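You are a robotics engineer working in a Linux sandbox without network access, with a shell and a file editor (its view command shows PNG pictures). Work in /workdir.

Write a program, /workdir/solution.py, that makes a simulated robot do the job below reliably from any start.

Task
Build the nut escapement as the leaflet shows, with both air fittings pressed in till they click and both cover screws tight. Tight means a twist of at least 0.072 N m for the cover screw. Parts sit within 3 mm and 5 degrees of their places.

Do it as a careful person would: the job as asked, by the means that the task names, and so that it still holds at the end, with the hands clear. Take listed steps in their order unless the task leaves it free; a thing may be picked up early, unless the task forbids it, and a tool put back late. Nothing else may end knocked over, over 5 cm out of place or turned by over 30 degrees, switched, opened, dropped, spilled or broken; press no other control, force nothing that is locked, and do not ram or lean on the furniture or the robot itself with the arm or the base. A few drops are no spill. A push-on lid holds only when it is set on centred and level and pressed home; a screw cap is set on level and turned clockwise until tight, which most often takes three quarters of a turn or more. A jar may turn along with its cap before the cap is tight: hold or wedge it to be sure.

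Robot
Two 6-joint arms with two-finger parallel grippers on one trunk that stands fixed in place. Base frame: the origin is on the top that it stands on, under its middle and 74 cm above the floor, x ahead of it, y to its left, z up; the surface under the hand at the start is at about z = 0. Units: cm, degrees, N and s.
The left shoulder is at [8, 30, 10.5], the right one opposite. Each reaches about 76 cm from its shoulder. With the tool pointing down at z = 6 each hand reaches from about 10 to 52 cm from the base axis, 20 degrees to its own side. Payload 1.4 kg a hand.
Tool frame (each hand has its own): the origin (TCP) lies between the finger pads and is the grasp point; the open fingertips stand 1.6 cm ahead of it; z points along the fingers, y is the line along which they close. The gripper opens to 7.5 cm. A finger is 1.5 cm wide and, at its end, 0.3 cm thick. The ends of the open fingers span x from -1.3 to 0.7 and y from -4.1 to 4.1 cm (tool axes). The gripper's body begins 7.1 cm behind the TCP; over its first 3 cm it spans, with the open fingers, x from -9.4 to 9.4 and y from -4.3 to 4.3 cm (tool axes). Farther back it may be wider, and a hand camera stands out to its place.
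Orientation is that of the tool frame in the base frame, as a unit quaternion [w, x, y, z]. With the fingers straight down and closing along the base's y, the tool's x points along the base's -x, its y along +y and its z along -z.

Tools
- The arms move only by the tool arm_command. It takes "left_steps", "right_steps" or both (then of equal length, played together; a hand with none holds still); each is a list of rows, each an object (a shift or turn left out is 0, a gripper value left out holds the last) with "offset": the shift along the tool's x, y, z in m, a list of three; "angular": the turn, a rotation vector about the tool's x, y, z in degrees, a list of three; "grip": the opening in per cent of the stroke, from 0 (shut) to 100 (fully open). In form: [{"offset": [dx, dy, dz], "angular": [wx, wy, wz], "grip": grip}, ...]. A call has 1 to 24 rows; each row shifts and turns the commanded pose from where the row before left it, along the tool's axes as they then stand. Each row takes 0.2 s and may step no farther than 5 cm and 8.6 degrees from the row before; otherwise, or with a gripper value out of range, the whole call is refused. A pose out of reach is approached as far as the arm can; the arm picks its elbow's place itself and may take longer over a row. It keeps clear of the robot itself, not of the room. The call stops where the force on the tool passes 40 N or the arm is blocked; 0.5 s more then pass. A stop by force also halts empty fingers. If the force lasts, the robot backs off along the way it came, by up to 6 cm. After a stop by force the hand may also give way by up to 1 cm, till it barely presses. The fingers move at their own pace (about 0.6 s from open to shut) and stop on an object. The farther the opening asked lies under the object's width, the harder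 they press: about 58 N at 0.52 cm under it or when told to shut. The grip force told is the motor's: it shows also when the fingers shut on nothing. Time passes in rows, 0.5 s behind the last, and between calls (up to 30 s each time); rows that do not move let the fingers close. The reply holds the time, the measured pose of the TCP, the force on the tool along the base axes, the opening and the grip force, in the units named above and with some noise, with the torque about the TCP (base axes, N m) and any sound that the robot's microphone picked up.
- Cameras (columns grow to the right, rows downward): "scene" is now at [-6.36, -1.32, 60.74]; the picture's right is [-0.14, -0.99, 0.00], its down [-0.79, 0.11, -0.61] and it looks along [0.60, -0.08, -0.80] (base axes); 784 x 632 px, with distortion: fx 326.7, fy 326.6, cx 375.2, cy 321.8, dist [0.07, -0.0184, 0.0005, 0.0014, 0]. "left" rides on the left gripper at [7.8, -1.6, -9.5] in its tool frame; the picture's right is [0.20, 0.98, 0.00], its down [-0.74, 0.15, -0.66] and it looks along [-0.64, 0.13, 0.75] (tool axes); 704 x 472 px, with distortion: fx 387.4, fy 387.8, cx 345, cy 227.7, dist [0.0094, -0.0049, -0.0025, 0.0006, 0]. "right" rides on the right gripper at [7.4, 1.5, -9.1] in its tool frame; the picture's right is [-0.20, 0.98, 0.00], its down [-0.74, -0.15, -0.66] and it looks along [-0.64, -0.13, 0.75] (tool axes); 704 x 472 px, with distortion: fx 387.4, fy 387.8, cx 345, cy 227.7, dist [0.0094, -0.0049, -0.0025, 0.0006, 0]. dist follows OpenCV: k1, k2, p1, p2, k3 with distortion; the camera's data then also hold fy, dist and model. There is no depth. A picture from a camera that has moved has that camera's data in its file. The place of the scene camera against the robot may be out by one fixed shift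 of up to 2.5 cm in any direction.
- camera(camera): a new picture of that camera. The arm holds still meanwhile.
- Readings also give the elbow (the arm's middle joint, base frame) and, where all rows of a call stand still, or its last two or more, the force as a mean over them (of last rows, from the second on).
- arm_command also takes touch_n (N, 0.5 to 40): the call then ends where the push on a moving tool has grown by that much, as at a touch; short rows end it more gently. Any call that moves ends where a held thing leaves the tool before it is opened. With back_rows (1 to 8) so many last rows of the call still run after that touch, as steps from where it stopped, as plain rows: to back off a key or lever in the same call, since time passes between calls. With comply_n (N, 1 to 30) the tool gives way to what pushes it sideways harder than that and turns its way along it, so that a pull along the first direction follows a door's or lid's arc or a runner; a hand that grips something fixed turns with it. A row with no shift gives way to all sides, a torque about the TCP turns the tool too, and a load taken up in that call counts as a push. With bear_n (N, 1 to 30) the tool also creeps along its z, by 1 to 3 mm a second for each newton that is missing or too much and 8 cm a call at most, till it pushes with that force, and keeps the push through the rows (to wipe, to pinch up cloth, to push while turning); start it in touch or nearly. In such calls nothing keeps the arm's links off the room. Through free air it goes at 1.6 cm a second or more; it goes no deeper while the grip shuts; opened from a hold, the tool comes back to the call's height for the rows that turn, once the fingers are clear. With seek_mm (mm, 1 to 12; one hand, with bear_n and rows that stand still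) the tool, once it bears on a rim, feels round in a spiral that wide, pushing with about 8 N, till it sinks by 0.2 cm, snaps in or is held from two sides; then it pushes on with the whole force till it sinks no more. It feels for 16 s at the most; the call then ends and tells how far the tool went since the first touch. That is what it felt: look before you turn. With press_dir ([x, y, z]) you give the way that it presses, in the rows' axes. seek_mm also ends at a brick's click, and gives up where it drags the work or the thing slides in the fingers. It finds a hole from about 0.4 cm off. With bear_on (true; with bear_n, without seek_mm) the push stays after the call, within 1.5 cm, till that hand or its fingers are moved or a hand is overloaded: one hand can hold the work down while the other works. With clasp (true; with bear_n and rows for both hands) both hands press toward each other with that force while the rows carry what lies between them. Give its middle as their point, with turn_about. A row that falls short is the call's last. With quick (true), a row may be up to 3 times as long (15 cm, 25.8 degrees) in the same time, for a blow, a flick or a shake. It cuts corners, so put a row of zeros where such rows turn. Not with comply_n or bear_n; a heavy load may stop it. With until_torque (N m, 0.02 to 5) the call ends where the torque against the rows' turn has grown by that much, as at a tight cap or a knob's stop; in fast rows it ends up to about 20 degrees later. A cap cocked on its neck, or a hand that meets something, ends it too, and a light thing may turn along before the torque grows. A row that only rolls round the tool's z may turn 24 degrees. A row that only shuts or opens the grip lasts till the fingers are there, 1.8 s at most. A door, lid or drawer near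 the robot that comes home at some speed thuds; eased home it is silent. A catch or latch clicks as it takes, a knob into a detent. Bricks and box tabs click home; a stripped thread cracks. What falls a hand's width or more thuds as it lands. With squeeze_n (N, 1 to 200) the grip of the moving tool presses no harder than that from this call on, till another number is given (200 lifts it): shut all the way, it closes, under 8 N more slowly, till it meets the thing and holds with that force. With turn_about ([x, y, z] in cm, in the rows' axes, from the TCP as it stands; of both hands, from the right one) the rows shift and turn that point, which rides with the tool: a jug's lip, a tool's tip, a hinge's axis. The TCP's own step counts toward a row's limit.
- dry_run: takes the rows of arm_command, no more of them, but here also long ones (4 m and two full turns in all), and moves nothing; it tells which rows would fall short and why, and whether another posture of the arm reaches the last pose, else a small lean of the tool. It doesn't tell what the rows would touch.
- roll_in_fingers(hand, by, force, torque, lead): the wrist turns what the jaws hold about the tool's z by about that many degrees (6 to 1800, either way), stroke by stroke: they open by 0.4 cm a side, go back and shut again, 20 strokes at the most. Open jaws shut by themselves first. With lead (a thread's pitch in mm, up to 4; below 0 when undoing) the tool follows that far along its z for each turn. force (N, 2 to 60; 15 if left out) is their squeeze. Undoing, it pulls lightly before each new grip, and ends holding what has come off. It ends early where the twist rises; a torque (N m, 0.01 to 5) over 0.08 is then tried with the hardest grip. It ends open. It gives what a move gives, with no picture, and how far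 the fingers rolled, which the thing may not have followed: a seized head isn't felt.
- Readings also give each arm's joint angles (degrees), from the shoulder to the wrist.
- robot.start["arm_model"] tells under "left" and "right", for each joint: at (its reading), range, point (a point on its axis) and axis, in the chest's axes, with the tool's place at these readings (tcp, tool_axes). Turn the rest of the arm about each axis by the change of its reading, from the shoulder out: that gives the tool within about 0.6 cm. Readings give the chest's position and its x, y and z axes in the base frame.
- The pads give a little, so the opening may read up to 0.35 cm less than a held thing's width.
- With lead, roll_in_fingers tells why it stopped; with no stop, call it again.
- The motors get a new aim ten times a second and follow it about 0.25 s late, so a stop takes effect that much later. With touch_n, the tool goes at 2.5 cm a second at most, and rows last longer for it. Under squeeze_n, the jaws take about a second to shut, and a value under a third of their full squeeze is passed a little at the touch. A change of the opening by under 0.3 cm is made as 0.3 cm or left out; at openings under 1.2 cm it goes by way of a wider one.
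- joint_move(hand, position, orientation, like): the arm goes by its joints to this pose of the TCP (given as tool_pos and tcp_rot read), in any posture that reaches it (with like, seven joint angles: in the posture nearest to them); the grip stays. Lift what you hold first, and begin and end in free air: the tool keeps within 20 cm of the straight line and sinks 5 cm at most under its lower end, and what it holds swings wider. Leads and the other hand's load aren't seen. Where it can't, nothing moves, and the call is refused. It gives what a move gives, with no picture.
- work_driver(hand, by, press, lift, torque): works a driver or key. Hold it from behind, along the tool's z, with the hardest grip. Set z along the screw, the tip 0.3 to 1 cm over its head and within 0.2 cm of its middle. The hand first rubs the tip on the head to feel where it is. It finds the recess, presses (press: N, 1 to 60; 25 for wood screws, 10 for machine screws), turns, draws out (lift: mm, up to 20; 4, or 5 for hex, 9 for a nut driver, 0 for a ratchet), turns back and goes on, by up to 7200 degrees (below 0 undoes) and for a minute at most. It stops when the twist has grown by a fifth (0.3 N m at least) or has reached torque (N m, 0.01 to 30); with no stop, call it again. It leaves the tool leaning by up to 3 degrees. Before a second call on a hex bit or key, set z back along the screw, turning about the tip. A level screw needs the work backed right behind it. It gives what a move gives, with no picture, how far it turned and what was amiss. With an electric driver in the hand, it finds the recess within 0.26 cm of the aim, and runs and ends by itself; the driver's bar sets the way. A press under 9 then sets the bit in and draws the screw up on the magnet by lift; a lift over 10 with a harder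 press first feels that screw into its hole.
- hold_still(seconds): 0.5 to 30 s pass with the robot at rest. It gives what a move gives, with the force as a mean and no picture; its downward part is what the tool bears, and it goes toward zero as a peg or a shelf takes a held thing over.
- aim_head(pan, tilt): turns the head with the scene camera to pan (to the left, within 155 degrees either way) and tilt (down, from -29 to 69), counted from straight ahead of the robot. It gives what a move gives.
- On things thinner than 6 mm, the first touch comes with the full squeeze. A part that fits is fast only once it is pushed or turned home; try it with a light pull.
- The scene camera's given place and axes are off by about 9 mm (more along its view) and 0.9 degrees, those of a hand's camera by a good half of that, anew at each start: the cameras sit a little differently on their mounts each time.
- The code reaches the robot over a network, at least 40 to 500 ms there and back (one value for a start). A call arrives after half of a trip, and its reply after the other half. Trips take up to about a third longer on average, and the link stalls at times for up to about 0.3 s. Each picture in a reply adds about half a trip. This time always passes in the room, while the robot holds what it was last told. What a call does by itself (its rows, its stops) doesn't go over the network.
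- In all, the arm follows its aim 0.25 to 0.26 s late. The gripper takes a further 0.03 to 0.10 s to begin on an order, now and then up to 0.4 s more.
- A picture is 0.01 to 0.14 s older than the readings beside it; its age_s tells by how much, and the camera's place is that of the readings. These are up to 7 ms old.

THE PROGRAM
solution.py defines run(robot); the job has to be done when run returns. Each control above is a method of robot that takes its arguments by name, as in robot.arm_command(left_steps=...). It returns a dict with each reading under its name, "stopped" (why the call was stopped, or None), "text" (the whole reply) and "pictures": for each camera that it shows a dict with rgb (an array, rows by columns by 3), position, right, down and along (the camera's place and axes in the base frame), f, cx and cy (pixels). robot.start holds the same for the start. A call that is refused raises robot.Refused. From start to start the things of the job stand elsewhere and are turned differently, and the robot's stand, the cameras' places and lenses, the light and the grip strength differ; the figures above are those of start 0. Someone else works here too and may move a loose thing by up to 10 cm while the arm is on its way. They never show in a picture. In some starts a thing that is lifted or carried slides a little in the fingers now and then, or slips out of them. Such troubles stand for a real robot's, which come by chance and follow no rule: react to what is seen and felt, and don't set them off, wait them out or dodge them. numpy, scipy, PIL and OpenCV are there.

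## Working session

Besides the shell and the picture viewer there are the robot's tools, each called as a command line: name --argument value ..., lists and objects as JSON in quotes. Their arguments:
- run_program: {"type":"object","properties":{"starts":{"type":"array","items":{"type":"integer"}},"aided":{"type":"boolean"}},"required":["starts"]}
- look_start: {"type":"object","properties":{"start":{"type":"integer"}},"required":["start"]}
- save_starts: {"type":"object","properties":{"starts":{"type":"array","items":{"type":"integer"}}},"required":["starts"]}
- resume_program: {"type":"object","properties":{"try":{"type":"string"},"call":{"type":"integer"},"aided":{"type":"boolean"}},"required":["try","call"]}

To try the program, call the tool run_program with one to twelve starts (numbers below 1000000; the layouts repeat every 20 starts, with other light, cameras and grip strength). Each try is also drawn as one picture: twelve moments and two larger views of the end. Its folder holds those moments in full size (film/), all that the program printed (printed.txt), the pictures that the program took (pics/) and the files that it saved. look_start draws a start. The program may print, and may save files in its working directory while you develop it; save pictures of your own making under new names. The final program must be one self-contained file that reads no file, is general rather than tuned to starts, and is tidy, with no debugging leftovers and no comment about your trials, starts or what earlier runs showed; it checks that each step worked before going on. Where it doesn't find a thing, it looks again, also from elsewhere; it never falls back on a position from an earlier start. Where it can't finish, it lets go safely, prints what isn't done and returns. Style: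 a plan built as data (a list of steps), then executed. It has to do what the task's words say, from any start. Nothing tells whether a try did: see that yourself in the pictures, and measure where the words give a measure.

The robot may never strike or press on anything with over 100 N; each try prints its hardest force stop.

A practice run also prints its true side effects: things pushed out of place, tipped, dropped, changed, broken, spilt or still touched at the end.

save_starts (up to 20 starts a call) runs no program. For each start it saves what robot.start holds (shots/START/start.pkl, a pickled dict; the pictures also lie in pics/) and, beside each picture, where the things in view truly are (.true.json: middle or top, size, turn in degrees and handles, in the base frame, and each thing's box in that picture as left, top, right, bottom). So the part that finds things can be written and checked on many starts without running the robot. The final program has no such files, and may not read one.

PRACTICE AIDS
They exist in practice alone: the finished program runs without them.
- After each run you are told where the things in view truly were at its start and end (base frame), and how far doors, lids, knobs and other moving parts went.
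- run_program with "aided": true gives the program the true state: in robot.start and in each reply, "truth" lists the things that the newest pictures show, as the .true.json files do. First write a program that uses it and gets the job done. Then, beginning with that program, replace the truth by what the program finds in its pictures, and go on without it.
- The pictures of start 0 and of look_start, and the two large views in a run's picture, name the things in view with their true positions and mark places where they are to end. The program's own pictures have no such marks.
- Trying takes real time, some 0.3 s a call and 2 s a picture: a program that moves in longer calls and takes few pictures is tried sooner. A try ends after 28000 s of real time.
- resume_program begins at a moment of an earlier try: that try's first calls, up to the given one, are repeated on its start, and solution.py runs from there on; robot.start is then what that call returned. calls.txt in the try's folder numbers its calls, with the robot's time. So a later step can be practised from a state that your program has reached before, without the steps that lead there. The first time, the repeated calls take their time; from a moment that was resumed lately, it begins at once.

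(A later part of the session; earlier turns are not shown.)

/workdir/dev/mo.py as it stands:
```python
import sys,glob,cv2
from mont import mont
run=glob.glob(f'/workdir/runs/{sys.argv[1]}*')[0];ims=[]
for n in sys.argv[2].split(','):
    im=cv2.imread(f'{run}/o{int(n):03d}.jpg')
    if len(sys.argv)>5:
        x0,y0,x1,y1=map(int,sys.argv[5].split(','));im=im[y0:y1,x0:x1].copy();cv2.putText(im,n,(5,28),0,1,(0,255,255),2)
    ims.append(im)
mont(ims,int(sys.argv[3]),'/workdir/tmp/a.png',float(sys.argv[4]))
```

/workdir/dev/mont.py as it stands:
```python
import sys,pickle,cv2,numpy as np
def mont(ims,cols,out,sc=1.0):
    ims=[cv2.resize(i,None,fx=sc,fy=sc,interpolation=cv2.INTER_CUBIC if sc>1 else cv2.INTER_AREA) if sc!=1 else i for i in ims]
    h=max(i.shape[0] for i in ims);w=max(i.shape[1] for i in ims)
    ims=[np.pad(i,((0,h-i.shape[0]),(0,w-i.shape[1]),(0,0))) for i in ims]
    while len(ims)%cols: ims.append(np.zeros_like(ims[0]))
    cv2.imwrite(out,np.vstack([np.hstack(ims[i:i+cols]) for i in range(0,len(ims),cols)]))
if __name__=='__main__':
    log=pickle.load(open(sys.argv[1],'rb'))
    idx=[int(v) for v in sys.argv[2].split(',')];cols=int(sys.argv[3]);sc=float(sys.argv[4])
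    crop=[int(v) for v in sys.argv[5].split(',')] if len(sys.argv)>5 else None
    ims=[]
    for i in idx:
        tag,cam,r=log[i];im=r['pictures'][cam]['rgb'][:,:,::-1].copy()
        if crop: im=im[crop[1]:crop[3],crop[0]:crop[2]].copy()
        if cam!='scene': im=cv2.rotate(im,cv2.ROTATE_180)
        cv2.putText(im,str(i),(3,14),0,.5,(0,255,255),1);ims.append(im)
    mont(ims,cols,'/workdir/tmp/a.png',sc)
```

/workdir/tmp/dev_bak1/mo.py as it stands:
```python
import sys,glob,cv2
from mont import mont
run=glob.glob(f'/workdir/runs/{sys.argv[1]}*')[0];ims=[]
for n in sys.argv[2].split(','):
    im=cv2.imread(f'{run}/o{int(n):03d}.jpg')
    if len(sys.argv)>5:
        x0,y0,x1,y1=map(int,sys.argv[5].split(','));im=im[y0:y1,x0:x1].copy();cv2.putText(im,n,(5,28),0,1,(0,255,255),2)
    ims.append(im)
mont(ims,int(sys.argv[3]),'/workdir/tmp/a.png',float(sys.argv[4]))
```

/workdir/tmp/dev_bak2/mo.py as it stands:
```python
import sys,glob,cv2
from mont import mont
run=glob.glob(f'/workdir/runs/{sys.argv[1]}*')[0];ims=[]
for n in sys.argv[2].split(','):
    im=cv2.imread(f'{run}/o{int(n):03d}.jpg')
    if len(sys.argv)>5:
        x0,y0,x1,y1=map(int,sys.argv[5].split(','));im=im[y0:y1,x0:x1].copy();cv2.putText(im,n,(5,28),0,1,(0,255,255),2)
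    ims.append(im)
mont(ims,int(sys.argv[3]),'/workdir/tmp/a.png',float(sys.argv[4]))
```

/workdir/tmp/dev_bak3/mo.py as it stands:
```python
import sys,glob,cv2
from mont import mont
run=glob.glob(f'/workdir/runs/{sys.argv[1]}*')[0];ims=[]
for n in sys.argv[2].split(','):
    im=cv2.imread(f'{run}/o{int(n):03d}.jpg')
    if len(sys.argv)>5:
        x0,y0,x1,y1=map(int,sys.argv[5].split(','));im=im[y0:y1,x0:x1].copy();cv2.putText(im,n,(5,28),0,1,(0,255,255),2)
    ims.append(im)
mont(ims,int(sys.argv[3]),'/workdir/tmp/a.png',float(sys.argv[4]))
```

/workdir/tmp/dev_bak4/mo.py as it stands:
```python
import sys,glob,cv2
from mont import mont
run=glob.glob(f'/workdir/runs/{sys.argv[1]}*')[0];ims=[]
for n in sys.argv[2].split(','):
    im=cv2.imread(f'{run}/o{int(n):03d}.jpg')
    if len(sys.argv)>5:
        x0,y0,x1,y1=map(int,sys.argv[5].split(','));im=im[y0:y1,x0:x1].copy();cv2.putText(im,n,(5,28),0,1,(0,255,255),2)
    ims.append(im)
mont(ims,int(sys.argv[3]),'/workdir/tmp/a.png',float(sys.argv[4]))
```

resume_program --try "029_start54" --call 724 --aided true

```text
start 54: the program ran to its end; ended at 2120 s after 560 calls; force stops 0; side effects: none; picture: runs/032_start54/film.png
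truly, at the start (base frame, cm): brass wear plate middle [18.0, 41.7, 1.6], turned -69.0 degrees; track rail middle [24.1, 44.0, 1.7], turned -69.0 degrees; track rail middle [28.4, 45.7, 1.7], turned -69.0 degrees; amber cover middle [45.7, 53.5, 1.8], turned -118.0 degrees; white shuttle middle [14.5, 7.7, 1.4], turned 39.0 degrees; red guide middle [52.4, -14.0, 0.9], turned -43.0 degrees; air cylinder middle [12.4, -5.9, 1.4], turned 54.0 degrees; orange sensor middle [28.9, 5.0, 2.6], turned -9.0 degrees; air fitting middle [20.6, 20.7, 0.6], turned 168.0 degrees; air fitting middle [32.8, 0.8, 0.6], turned -89.0 degrees; cover screw middle [45.7, 1.8, 2.4], turned -94.0 degrees; cover screw middle [45.4, -2.6, 2.4], turned -94.0 degrees; plate rest middle [22.2, 43.3, 0.6], turned -69.0 degrees; fitting stand middle [38.0, -1.5, 1.2], turned -90.0 degrees; cover rest middle [43.4, 48.0, 0.6], turned -99.0 degrees; screw holder middle [45.5, -0.4, 1.3], turned -94.0 degrees
truly, at the end (base frame, cm): brass wear plate middle [29.5, 25.0, 2.2], turned 90.0 degrees; track rail middle [27.9, 25.0, 3.1], turned 90.0 degrees; amber cover middle [29.5, 25.0, 4.5], turned -90.0 degrees; white shuttle middle [30.8, 17.7, 3.2], turned -89.0 degrees; red guide middle [30.3, 15.4, 2.7], turned -90.0 degrees; air cylinder middle [36.1, 17.8, 3.2], turned -90.0 degrees; orange sensor middle [28.9, 5.0, 2.6], turned -9.0 degrees; air fitting middle [36.2, 17.8, 5.2], turned 100.0 degrees; air fitting middle [38.8, 17.8, 5.2], turned 70.0 degrees; cover screw middle [33.6, -26.4, 0.3], turned 162.0 degrees; cover screw middle [27.9, 25.0, 2.8], turned 77.0 degrees; plate rest middle [22.2, 43.3, 0.6], turned -69.0 degrees; cover rest middle [43.4, 48.0, 0.6], turned -99.0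 degrees; escapement base middle [32.8, 22.2, 2.2], turned -90.0 degrees; bench screwdriver middle [46.3, 21.6, 1.5], turned -78.0 degrees
Setback: the second screw has swung out of sight in the fingers.
Setback: the fingers missed the second screw.
Setback: the base isn't where it was.
Setback: the second screw can't be seated as it is held.
Setback: the second screw can't be seated as it is held.
Setback: the second screw slides off its place.
Setback: the second screw can't be seated as it is held.
left ['second screw', 'sensor']
fitted 10 pics 353 cpu 59
```

```bash
cd /workdir/dev; grep -vE "trim True|host|shows False" ../runs/032_start54/log.txt | sed -E 's/ lag \[.*//; s/array//g; s/second screw//; s/ n [0-9]+ sd.*//; s/ +/ /g' | cut -c1-140 | head -112
```

```text
1258.7 #300 RECOVER
1261.9 #300 better_hold False
1261.9 #300 ENTER
1263.6 #301 held [-0. -0. 0. 0. 0. 0.] sup 0.75 n 30 open 0.77 true err [-0.19 0.14 0.24] tilt 6.1/20
1263.6 #301 SETBACK the has swung out of sight in the fingers
1263.6 #301 RECOVER
1266.9 #301 better_hold [18. 5. 0.]
1266.9 #301 SET_DOWN
1273.0 #302 held [ 0.31 0.02 0.59 -0.03 -14.86 -0.04] sup 0.86 n 15 open 0.77 true err [ 0.13 0.12 -0.12] tilt 14.9/14
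1277.6 #302 height -0.06 off [-0.01 -0.1 -0.06 0.01 -0.07 0.21]
1277.6 #302 LET_GO
1286.4 #303 forget 
1286.4 #303 forget 
1286.4 #303 forget 
1286.4 #304 forget 
1286.4 #304 forget 
1295.6 #305 seen sensor [29.14 4.91 2.51] yaw 21 tilt 0 sup 0.85 in 0.76 out 0.99 vis 1.00 
1295.6 #305 forget 
1295.6 #305 forget 
1312.9 #306 seen sensor [29.23 4.98 2.54] yaw 22 tilt 0 sup 0.85 in 0.78 out 0.99 vis 0.85 
1312.9 #306 seen [29.27 15.85 4.57] yaw -93 tilt 93 sup 0.72 in 0.98 out 0.52 vis 0.94 loose unsure
1328.1 #307 forget 
1328.1 #307 seen [18.1 3.66 0.24] yaw 1 tilt 87 sup 0.80 in 0.92 out 0.99 vis 1.00 
1328.1 #307 plan ('right', ([0. , 0. , 3.65]), 'tilt 0', ([ 70., 28., 94., 59., -2., -16.])) False [ 27.66 -11.96 0.23]
1346.1 #307 CLOSE_ON
1348.2 #308 seen [18.3 6.62 0.21] yaw 174 tilt 87 sup 0.87 in 0.94 out 0.99 vis 1.00 
1354.5 #308 trim False 0 [ -0.01 3.54 -0.13 -72.75 -4.6 69.23] bias [ 0.54 0.68 0.07 -0.46 0.71 -0.83] fr [0.15 0.52 1.16 0.78 0.49 0.87]
1369.0 #308 trim False 0 [ -0.15 1.87 -0.84 -73.68 -4.56 70.68] bias [ 1.16 0.16 0.59 -1. 1.3 -1.45] fr [0.43 0.75 1.29 0.89 0.64 0.97]
1371.3 #308 SETBACK the fingers missed the 
1371.3 #308 RECOVER
1393.8 #309 seen [16.59 6.69 0.31] yaw -115 tilt 87 sup 0.71 in 0.83 out 1.00 vis 1.00 
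1393.8 #309 plan ('left', ([0. , 0. , 3.65]), 'tilt 0', ([-62., 6., 123., 50., 0., -34.])) False [23.89 -5.33 0.23]
1399.0 #309 CLOSE_ON
1400.9 #310 seen [16.71 6.36 0.25] yaw -111 tilt 87 sup 0.79 in 0.91 out 0.98 vis 1.00 
1408.8 #310 trim False 4 [-0.03 -0.1 0. 0. 0.2 -0.07] bias [-0.01 -0.14 0.07 -0.07 -0.07 -0.16] fr [0.45 0.79 0.81 0.77 0.47 0.66]
1411.2 #310 closed True 0.78 0.88
1411.2 #310 SET_DOWN
1417.6 #311 held [ 0. -0. 0. 0. 0. 0.] sup 0.91 n 25 open 0.78 true err [ 0.24 0.02 -0.15] tilt 82.9/87
1421.1 #311 height -0.02 off [-0.26 -0.03 0.36 -0.8 0.05 -0.58]
1421.1 #311 LET_GO
1437.6 #312 seen sensor [29.08 4.78 2.45] yaw 22 tilt 0 sup 0.82 in 0.80 out 0.99 vis 1.00 
1437.6 #312 seen [21.46 -4.85 0.31] yaw -100 tilt 87 sup 0.74 in 0.83 out 1.00 vis 1.00 
1437.6 #312 plan ('left', ([0. , 0. , 3.65]), 'tilt 43', ([-82., 14., 117., 31., -40., -62.])) True None
1450.8 #312 BARRED
1450.8 #312 plan ('right', ([0. , 0. , 3.65]), 'tilt 30', ([ 86., 12., 128., 45., 28., -78.])) True None
1464.7 #312 CLOSE_ON
1467.0 #313 seen [21.57 -4.38 0.17] yaw -102 tilt 87 sup 0.77 in 0.83 out 1.00 vis 0.94 
1475.1 #313 trim False 4 [-0.02 0.12 -0.14 -0.01 0.32 -0.06] bias [ 0.05 0.56 -0.39 -0.3 -0.12 -0.01] fr [0.46 0.87 0.98 1.14 0.82 0.64]
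1477.5 #313 closed True 0.78 0.88
1477.5 #313 ENTER
1486.8 #314 held [-0.09 -0.03 -0.02 0.43 0.51 -0.64] sup 0.82 n 72 open 0.78 true err [-0. 0.12 -0.01] tilt 0.7/1
1486.8 #314 base [-0.06 -0.02 0.02 -0.08 0.21 -0.08] sup 0.92 in 0.78 out 0.50 vis 0.03
1497.0 #314 trim False 6 [-0.01 0.05 0.47 0.31 -0.54 -0.72] bias [-0.01 -0.17 -0.12 -0.21 0.06 0.07] fr [0.4 1.23 0.99 1.24 0.78 0.63]
1497.0 #315 held [-0.27 -0.07 0.24 0.42 -5.79 -0.49] sup 0.85 n 72 open 0.78 true err [-0.37 0.49 0.12] tilt 6.0/1
1497.0 #315 SETBACK the base isn't where it was
1497.0 #315 RECOVER
1503.7 #315 better_hold False
1503.7 #315 ENTER
1506.7 #316 held [-0.15 -0.05 0.04 0.3 -1.57 -0.61] sup 0.89 n 72 open 0.78 true err [-0.25 0.23 -0.09] tilt 3.9/4
1506.7 #316 base [-0.04 -0.06 -0. -0.01 -0.02 0.13] sup 0.93 in 0.97 out 0.90 vis 0.05
1516.9 #316 trim False 6 [-0.03 0.04 -0.13 0.02 0.93 0.41] bias [-0.13 -0.46 0.01 -0.05 0.02 -0.09] fr [0.36 1.33 1.16 1.27 0.59 0.58]
1516.9 #317 held [-0.31 -0.07 0.32 0.84 -8.7 -0.92] sup 0.87 n 71 open 0.78 true err [-0.56 0.68 0.08] tilt 7.9/1
1516.9 #317 base [ 0.01 0.11 0.08 0.2 -0. -0.02] sup 0.94 in 0.83 out 0.70 vis 0.04
1522.4 #318 held [-0.32 -0.07 0.33 0.88 -8.81 -1.04] sup 0.84 n 70 open 0.78 true err [-0.63 0.53 -0.17] tilt 0.2/7
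1522.4 #318 base [ 0.01 -0.09 -0.05 -0.09 -0.08 0.09] sup 0.93 in 0.97 out 0.89 vis 0.06
1532.0 #318 height 2.96 off [-0.04 -0.22 2.96 0.01 -0.21 0.36]
1541.1 #318 trim False 6 [-0.03 0.15 0.03 0.16 -0.46 -0.46] bias [-0.08 -0.37 0.07 -0.19 -0.09 0.09] fr [0.35 1.49 1.15 1.04 0.55 0.63]
1543.0 #318 height 2.92 off [-0.16 0.23 2.92 0.52 -0.22 0.37]
1543.0 #318 feel [0. 0. 0.]
1544.5 #319 held [-0.32 -0.07 0.33 0.93 -8.49 -1.09] sup 0.85 n 70 open 0.78 true err [-0.64 0.6 0.09] tilt 0.5/8
1544.5 #319 base [-0.1 0.02 0.14 0.1 0.2 0.03] sup 0.92 in 0.98 out 0.70 vis 0.06
1552.3 #320 held [-0.31 -0.07 0.32 0.86 -8.25 -0.98] sup 0.82 n 70 open 0.78 true err [-0.61 0.53 -0.19] tilt 0.8/7
1552.3 #320 base [ 0.06 -0.04 -0.1 -0.07 -0.16 0.04] sup 0.93 in 0.96 out 0.79 vis 0.06
1559.3 #320 height 2.92 off [-0.02 -0.06 2.92 0.08 -0.57 0.67]
1567.8 #320 height 2.91 off [ 0. 0.03 2.91 0.04 -0.48 1.12]
1569.2 #321 held [-0.31 -0.07 0.32 0.77 -7.85 -0.97] sup 0.83 n 70 open 0.78 true err [-0.55 0.53 -0.02] tilt 0.6/7
1569.2 #321 base [-0.01 0.04 0.06 0.11 0.01 0.03] sup 0.92 in 0.98 out 0.65 vis 0.06
1578.0 #321 trim False 6 [-0.07 -0.21 -0.02 -0.59 -0.5 -1.22] bias [-0.08 -0.58 -0.37 0.24 -0.01 -0.02] fr [0.35 1.5 1.08 0.96 0.5 0.64]
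1578.0 #322 held [-0.33 -0.07 0.34 0.8 -9.2 -0.99] sup 0.84 n 70 open 0.78 true err [-0.65 0.5 -0.13] tilt 2.1/6
1578.0 #322 base [ 0.05 -0.05 -0.09 -0.06 -0.14 0.05] sup 0.93 in 0.97 out 0.75 vis 0.06
1586.8 #322 trim False 6 [-0.13 -0.11 -0.19 -0.77 -0.37 -0.63] bias [-0.08 -0.5 -0.38 0.21 -0.17 -0.07] fr [0.35 1.6 1.09 1. 0.51 0.63]
1586.8 #323 held [-0.29 -0.06 0.31 0.65 -6.81 -0.97] sup 0.86 n 70 open 0.78 true err [-0.57 0.43 0.1 ] tilt 1.8/8
1586.8 #323 base [-0.12 -0.04 0.14 0.06 0.23 0.1 ] sup 0.89 in 0.98 out 0.70 vis 0.06
1595.6 #323 trim False 6 [-0.01 0.03 -0.03 -0.22 -0.84 -1.2 ] bias [-0.08 -0.57 0.14 -0.16 -0.16 -0.19] fr [0.35 1.66 1.23 1.04 0.53 0.69]
1599.0 #323 height 2.85 off [ 0.02 -0.13 2.85 0.07 -0.76 1.52]
1608.1 #323 trim False 6 [ 0.02 -0.01 -0.31 -0.81 -1.13 -1.33] bias [-0.08 -0.44 0.15 -0.06 -0.08 -0.26] fr [0.35 1.53 1.23 0.93 0.52 0.71]
1611.4 #323 height 2.84 off [ 0.1 0.05 2.84 0.33 -1.34 1.43]
1611.4 #323 feel [0. 0. 0.]
1620.5 #323 trim False 6 [-0.17 -0.09 -0.07 -0.66 -0.59 -0.83] bias [-0.08 -0.44 0.15 -0.44 -0.04 -0.2 ] fr [0.35 1.52 1.23 0.93 0.54 0.77]
1623.9 #323 height 2.83 off [-0.21 -0.23 2.83 -0.25 -0.81 0.68]
1633.1 #323 trim False 6 [ 0.06 0.04 0.08 -0.45 -1.1 -1.27] bias [-0.08 -0.44 0.15 -0.43 -0.06 -0.23] fr [0.35 1.52 1.23 1.02 0.53 0.78]
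1636.5 #323 height 2.85 off [-0.02 -0.24 2.85 -0.25 -1.09 1.17]
1638.0 #324 held [-0.31 -0.06 0.32 0.77 -7.91 -1.03] sup 0.85 n 69 open 0.78 true err [-0.61 0.56 0.05] tilt 1.9/6
1638.0 #324 base [-0.04 -0.03 0.06 -0. 0.08 0.03] sup 0.93 in 0.97 out 0.75 vis 0.06
1646.8 #324 trim False 6 [-0.09 0.17 0.11 -0.16 -0.76 -0.8 ] bias [-0.08 -0.48 0.15 -0.37 -0.12 -0.1 ] fr [0.35 1.52 1.23 0.96 0.46 0.75]
1646.8 #325 held [-0.32 -0.07 0.33 0.82 -8.43 -0.94] sup 0.88 n 70 open 0.78 true err [-0.55 0.65 -0.17] tilt 1.1/7
1646.8 #325 base [ 0.1 0.04 -0.12 -0.02 -0.19 -0.08] sup 0.92 in 0.97 out 0.75 vis 0.06
1655.5 #325 trim False 6 [-0.06 -0.14 -0.11 -1.26 -0.42 -1.32] bias [-0.08 -0.43 0.15 -0.23 -0.15 -0. ] fr [0.35 1.57 1.23 0.93 0.43 0.7 ]
1658.9 #325 height 2.97 off [ 0.09 -0.11 2.97 -0.97 -1.04 1.64]
1668.2 #325 trim False 6 [ 0.02 0. 0. -0.6 -1.2 -0.98] bias [-0.08 -0.25 -0.22 -0.55 -0.14 0.03] fr [0.35 1.64 1.28 0.95 0.44 0.65]
1671.6 #325 height 2.91 off [ 0.07 -0.32 2.91 -0.25 -1.27 1.02]
1671.6 #325 feel [0. 0. 0.]
1680.7 #325 trim False 6 [ 0.01 0.03 0.08 -0.06 -0.85 -1.12] bias [-0.08 -0.33 -0.22 -0.42 -0.03 -0.02] fr [0.35 1.7 1.28 0.96 0.47 0.65]
1684.1 #325 height 2.95 off [-0.11 -0.4 2.94 -0.29 -0.71 1. ]
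1685.6 #326 held [-0.31 -0.06 0.31 0.72 -7.83 -0.94] sup 0.85 n 70 open 0.78 true err [-0.63 0.49 0.04] tilt 1.1/8
1685.6 #326 base [-0.04 -0.07 0.03 -0.01 0.02 0.13] sup 0.93 in 0.98 out 0.70 vis 0.06
1694.5 #326 trim False 6 [-0.07 -0.1 0.01 -0.19 -0.94 -1.01] bias [-0.08 -0.73 -0.22 -0.8 -0.03 0.06] fr [0.35 1.65 1.28 0.86 0.47 0.7 ]
1694.5 #327 held [-0.34 -0.06 0.34 0.86 -9.57 -0.97] sup 0.84 n 69 open 0.78 true err [-0.73 0.62 -0.17] tilt 2.0/8
1694.5 #327 base [ 0.05 0.01 -0.08 0.01 -0.13 0.02] sup 0.93 in 0.97 out 0.90 vis 0.06
1703.2 #327 trim False 6 [-0.01 0. 0.09 -0.06 -1.01 -0.67] bias [-0.08 -0.75 0.55 -0.54 -0.13 0.16] fr [0.35 1.64 1.24 0.93 0.43 0.65]
1703.2 #328 held [-0.32 -0.06 0.31 0.79 -7.87 -0.88] sup 0.85 n 70 open 0.78 true err [-0.67 0.58 -0.08] tilt 2.1/10
1703.2 #328 base [ 0.02 0.02 -0.04 -0.02 -0.05 -0.03] sup 0.93 in 0.98 out 0.86 vis 0.07
```

```bash
cd /workdir/dev; grep -vE "trim |host|shows False|  base " ../runs/032_start54/log.txt | sed -E 's/ lag \[.*//; s/array//g; s/second screw//; s/ n [0-9]+ sd.*//; s/ open 0.7.//; s/ +/ /g' | awk '$1>1703' | cut -c1-125 | grep -v "feel \[0. 0. 0.\]" | head -75; python3 mo.py 032_start54 303,307,308,314,315,313 3 0.5
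```

```text
1703.2 #328 held [-0.32 -0.06 0.31 0.79 -7.87 -0.88] sup 0.85 n 70 true err [-0.67 0.58 -0.08] tilt 2.1/10
1715.3 #328 height 2.91 off [-0.1 -0.09 2.91 0.13 -0.73 1.27]
1716.6 #329 held [ -0.48 -0.09 0.55 0.79 -10.07 -0.81] sup 0.87 n 70 true err [-0.98 0.84 0.09] tilt 2.5/9
1726.8 #330 held [-0.47 -0.09 0.55 0.82 -9.71 -0.87] sup 0.86 n 70 true err [-0.87 0.75 0. ] tilt 0.3/11
1735.6 #331 held [ -0.5 -0.11 0.67 1.44 -23.24 -1.33] sup 0.86 n 69 true err [-1.17 1.14 -0.13] tilt 12.4/12
1735.6 #331 SETBACK the can't be seated as it is held
1735.6 #331 RECOVER
1740.2 #331 better_hold [ 34. -27. 0.]
1740.2 #331 SET_DOWN
1747.1 #332 held [ -0.19 -0.1 0.95 1.05 -10.84 -1.24] sup 0.88 n 74 true err [-0.82 0.37 -0.83] tilt 12.8/24
1751.6 #332 height -0.19 off [-0.02 -0.03 -0.19 -0.01 0.26 0.27]
1751.6 #332 LET_GO
1759.6 #333 seen [ 34. -26.48 0.29] yaw 157 tilt 87 sup 0.75 in 0.84 out 1.00 vis 0.98 
1759.6 #333 plan ('right', ([0. , 0. , 3.65]), 'tilt 30', ([ 25., 38., 91., 77., 18., -32.])) True None
1763.4 #333 CLOSE_ON
1765.5 #334 seen [ 34.04 -26.47 0.35] yaw 158 tilt 87 sup 0.76 in 0.82 out 1.00 vis 0.94 
1777.4 #334 closed True 0.78 0.88
1777.4 #334 ENTER
1785.4 #335 held [-0.04 -0.01 -0.06 -0.13 -0.12 0.09] sup 0.85 n 67 true err [-0. 0.1 -0.11] tilt 0.3/1
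1792.6 #336 held [-0.27 -0.06 0.3 0.12 -5.65 -0.19] sup 0.89 n 69 true err [-0.66 0.06 0.06] tilt 6.0/0
1792.6 #336 SETBACK the can't be seated as it is held
1792.6 #336 RECOVER
1796.3 #336 better_hold False
1796.3 #336 ENTER
1801.4 #337 held [-0.29 -0.06 0.33 0.2 -6.58 -0.25] sup 0.85 n 68 true err [-0.51 0.58 -0.05] tilt 1.0/6
1803.6 #338 held [-0.17 -0.03 0.12 -0.04 -1.96 -0.04] sup 0.89 n 71 true err [-0.33 0.26 -0.11] tilt 4.0/6
1813.7 #339 held [-0.46 -0.1 0.56 0.08 -9.13 -0.17] sup 0.88 n 69 true err [-0.89 0.88 0.19] tilt 8.1/2
1822.5 #339 height 2.81 off [ 0. -0.14 2.8 0.11 -0.2 -0.28]
1833.7 #339 height 2.85 off [ 0.12 -0.16 2.85 0.12 0.16 0.23]
1847.2 #339 height 2.87 off [ 0.1 -0.1 2.87 -0.04 -0.53 0.57]
1855.8 #339 height 2.86 off [ 0.01 -0.12 2.86 0.07 -0.46 0.24]
1857.0 #340 held [-0.47 -0.1 0.57 0.14 -9.11 -0.33] sup 0.80 n 71 true err [-0.94 0.83 -0. ] tilt 0.2/10
1865.7 #341 held [-0.42 -0.1 0.57 0.24 -8.02 -0.37] sup 0.84 n 71 true err [-0.77 0.76 -0.24] tilt 0.8/10
1878.0 #341 height 2.84 off [ 0.03 0. 2.84 -0.01 0.29 -0.29]
1888.0 #341 height 2.90 off [-0.11 -0.16 2.9 -0.19 0. -0.61]
1900.5 #341 height 2.91 off [-0.06 -0.12 2.91 -0.46 0.44 -0.54]
1911.8 #341 height 2.88 off [ 0.03 -0.27 2.88 0.16 -0.32 0.06]
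1913.1 #342 held [-0.43 -0.1 0.58 0.25 -9.37 -0.31] sup 0.84 n 71 true err [-0.91 0.86 -0.04] tilt 1.2/10
1916.4 #343 held [-0.44 -0.1 0.56 0.31 -8.25 -0.5 ] sup 0.83 n 71 true err [-0.98 0.73 -0.28] tilt 1.1/11
1923.7 #344 held [ -0.49 -0.11 0.61 0.43 -10.45 -0.45] sup 0.86 n 71 true err [-1.02 0.81 0.03] tilt 2.4/10
1935.8 #344 height 2.74 off [-0.1 0.1 2.74 0.05 -0.14 0.04]
1937.3 #344 height 2.83 off [-0.03 -0.51 2.83 -1.38 -0.29 -0.29]
1940.8 #344 height 2.86 off [ 0.16 -0.28 2.85 -0.4 -0.19 0.47]
1942.3 #344 height 2.99 off [ 0.1 -0.34 2.99 -1.2 -0.2 0.17]
1945.8 #344 height 3.12 off [ 0.2 -0.43 3.12 -0.83 -0.37 0.01]
1947.3 #344 height 2.98 off [-0.11 -0.36 2.98 -0.91 -0.06 -0.04]
1950.8 #344 height 2.84 off [-0.01 -0.36 2.84 -0.92 0.01 -0.32]
1952.3 #344 height 2.81 off [ 0.08 -0.59 2.81 -1.4 -0.14 0.12]
1952.3 #344 SETBACK the slides off its place
1952.3 #344 RECOVER
1956.2 #344 better_hold False
1956.2 #344 ENTER
1958.7 #345 held [-0.46 -0.1 0.54 0.38 -7.8 -0.55] sup 0.84 n 71 true err [-0.84 0.81 -0.08] tilt 2.8/14
1969.0 #346 held [-0.46 -0.1 0.5 0.28 -3.91 -0.74] sup 0.84 n 71 true err [-0.73 0.69 -0.11] tilt 4.0/11
1977.9 #347 held [-0.46 -0.1 0.51 0.17 -4.32 -0.55] sup 0.82 n 70 true err [-0.81 0.64 -0.13] tilt 1.1/6
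1990.2 #347 height 3.01 off [-0.01 -0.28 3.01 -0.35 -0.24 0.35]
1998.8 #347 height 2.99 off [ 0.06 -0.23 2.99 -0.9 -0.47 0.68]
2011.5 #347 height 2.90 off [-0.05 0.04 2.9 -0.03 -0.08 0.85]
2024.0 #347 height 2.94 off [-0.03 -0.23 2.94 -0.42 -0.53 0.35]
2025.3 #348 held [-0.44 -0.09 0.48 0.34 -2.91 -0.93] sup 0.83 n 70 true err [-0.78 0.56 -0.02] tilt 1.3/8
2034.2 #349 held [-0.51 -0.1 0.55 0.32 -6.69 -0.67] sup 0.84 n 70 true err [-0.83 0.91 0.12] tilt 4.0/6
2043.1 #350 held [-0.47 -0.09 0.51 0.25 -4.09 -0.66] sup 0.84 n 70 true err [-0.82 0.72 0.04] tilt 2.1/10
2051.3 #350 height 2.88 off [ 0.14 -0.1 2.88 -0.19 -0.26 -0.55]
2063.8 #350 height 2.91 off [ 0.17 -0.24 2.91 -0.58 0.02 -0.48]
2077.9 #350 height 2.94 off [-0.07 -0.15 2.94 -0.55 -0.39 0.5 ]
2087.5 #350 height 2.89 off [ 0.03 -0.27 2.89 -0.12 0.45 0.43]
2088.8 #351 held [-0.44 -0.09 0.48 0.37 -2.76 -0.95] sup 0.83 n 71 true err [-0.73 0.69 -0.07] tilt 1.7/8
2096.3 #352 held [-0.66 -0.12 0.8 0.69 -9.21 -1.14] sup 0.87 n 70 true err [-1.25 0.96 0.02] tilt 6.3/8
2096.3 #352 SETBACK the can't be seated as it is held
2100.0 #352 SET_DOWN
2106.6 #353 held [-0.3 -0.12 1. 0.48 -5.88 -0.98] sup 0.90 n 72 true err [-0.95 0.51 -0.57] tilt 4.4/14
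2110.0 #353 height -0.33 off [ 0.06 0.01 -0.33 0.1 0.11 -0.07]
2110.0 #353 LET_GO
```

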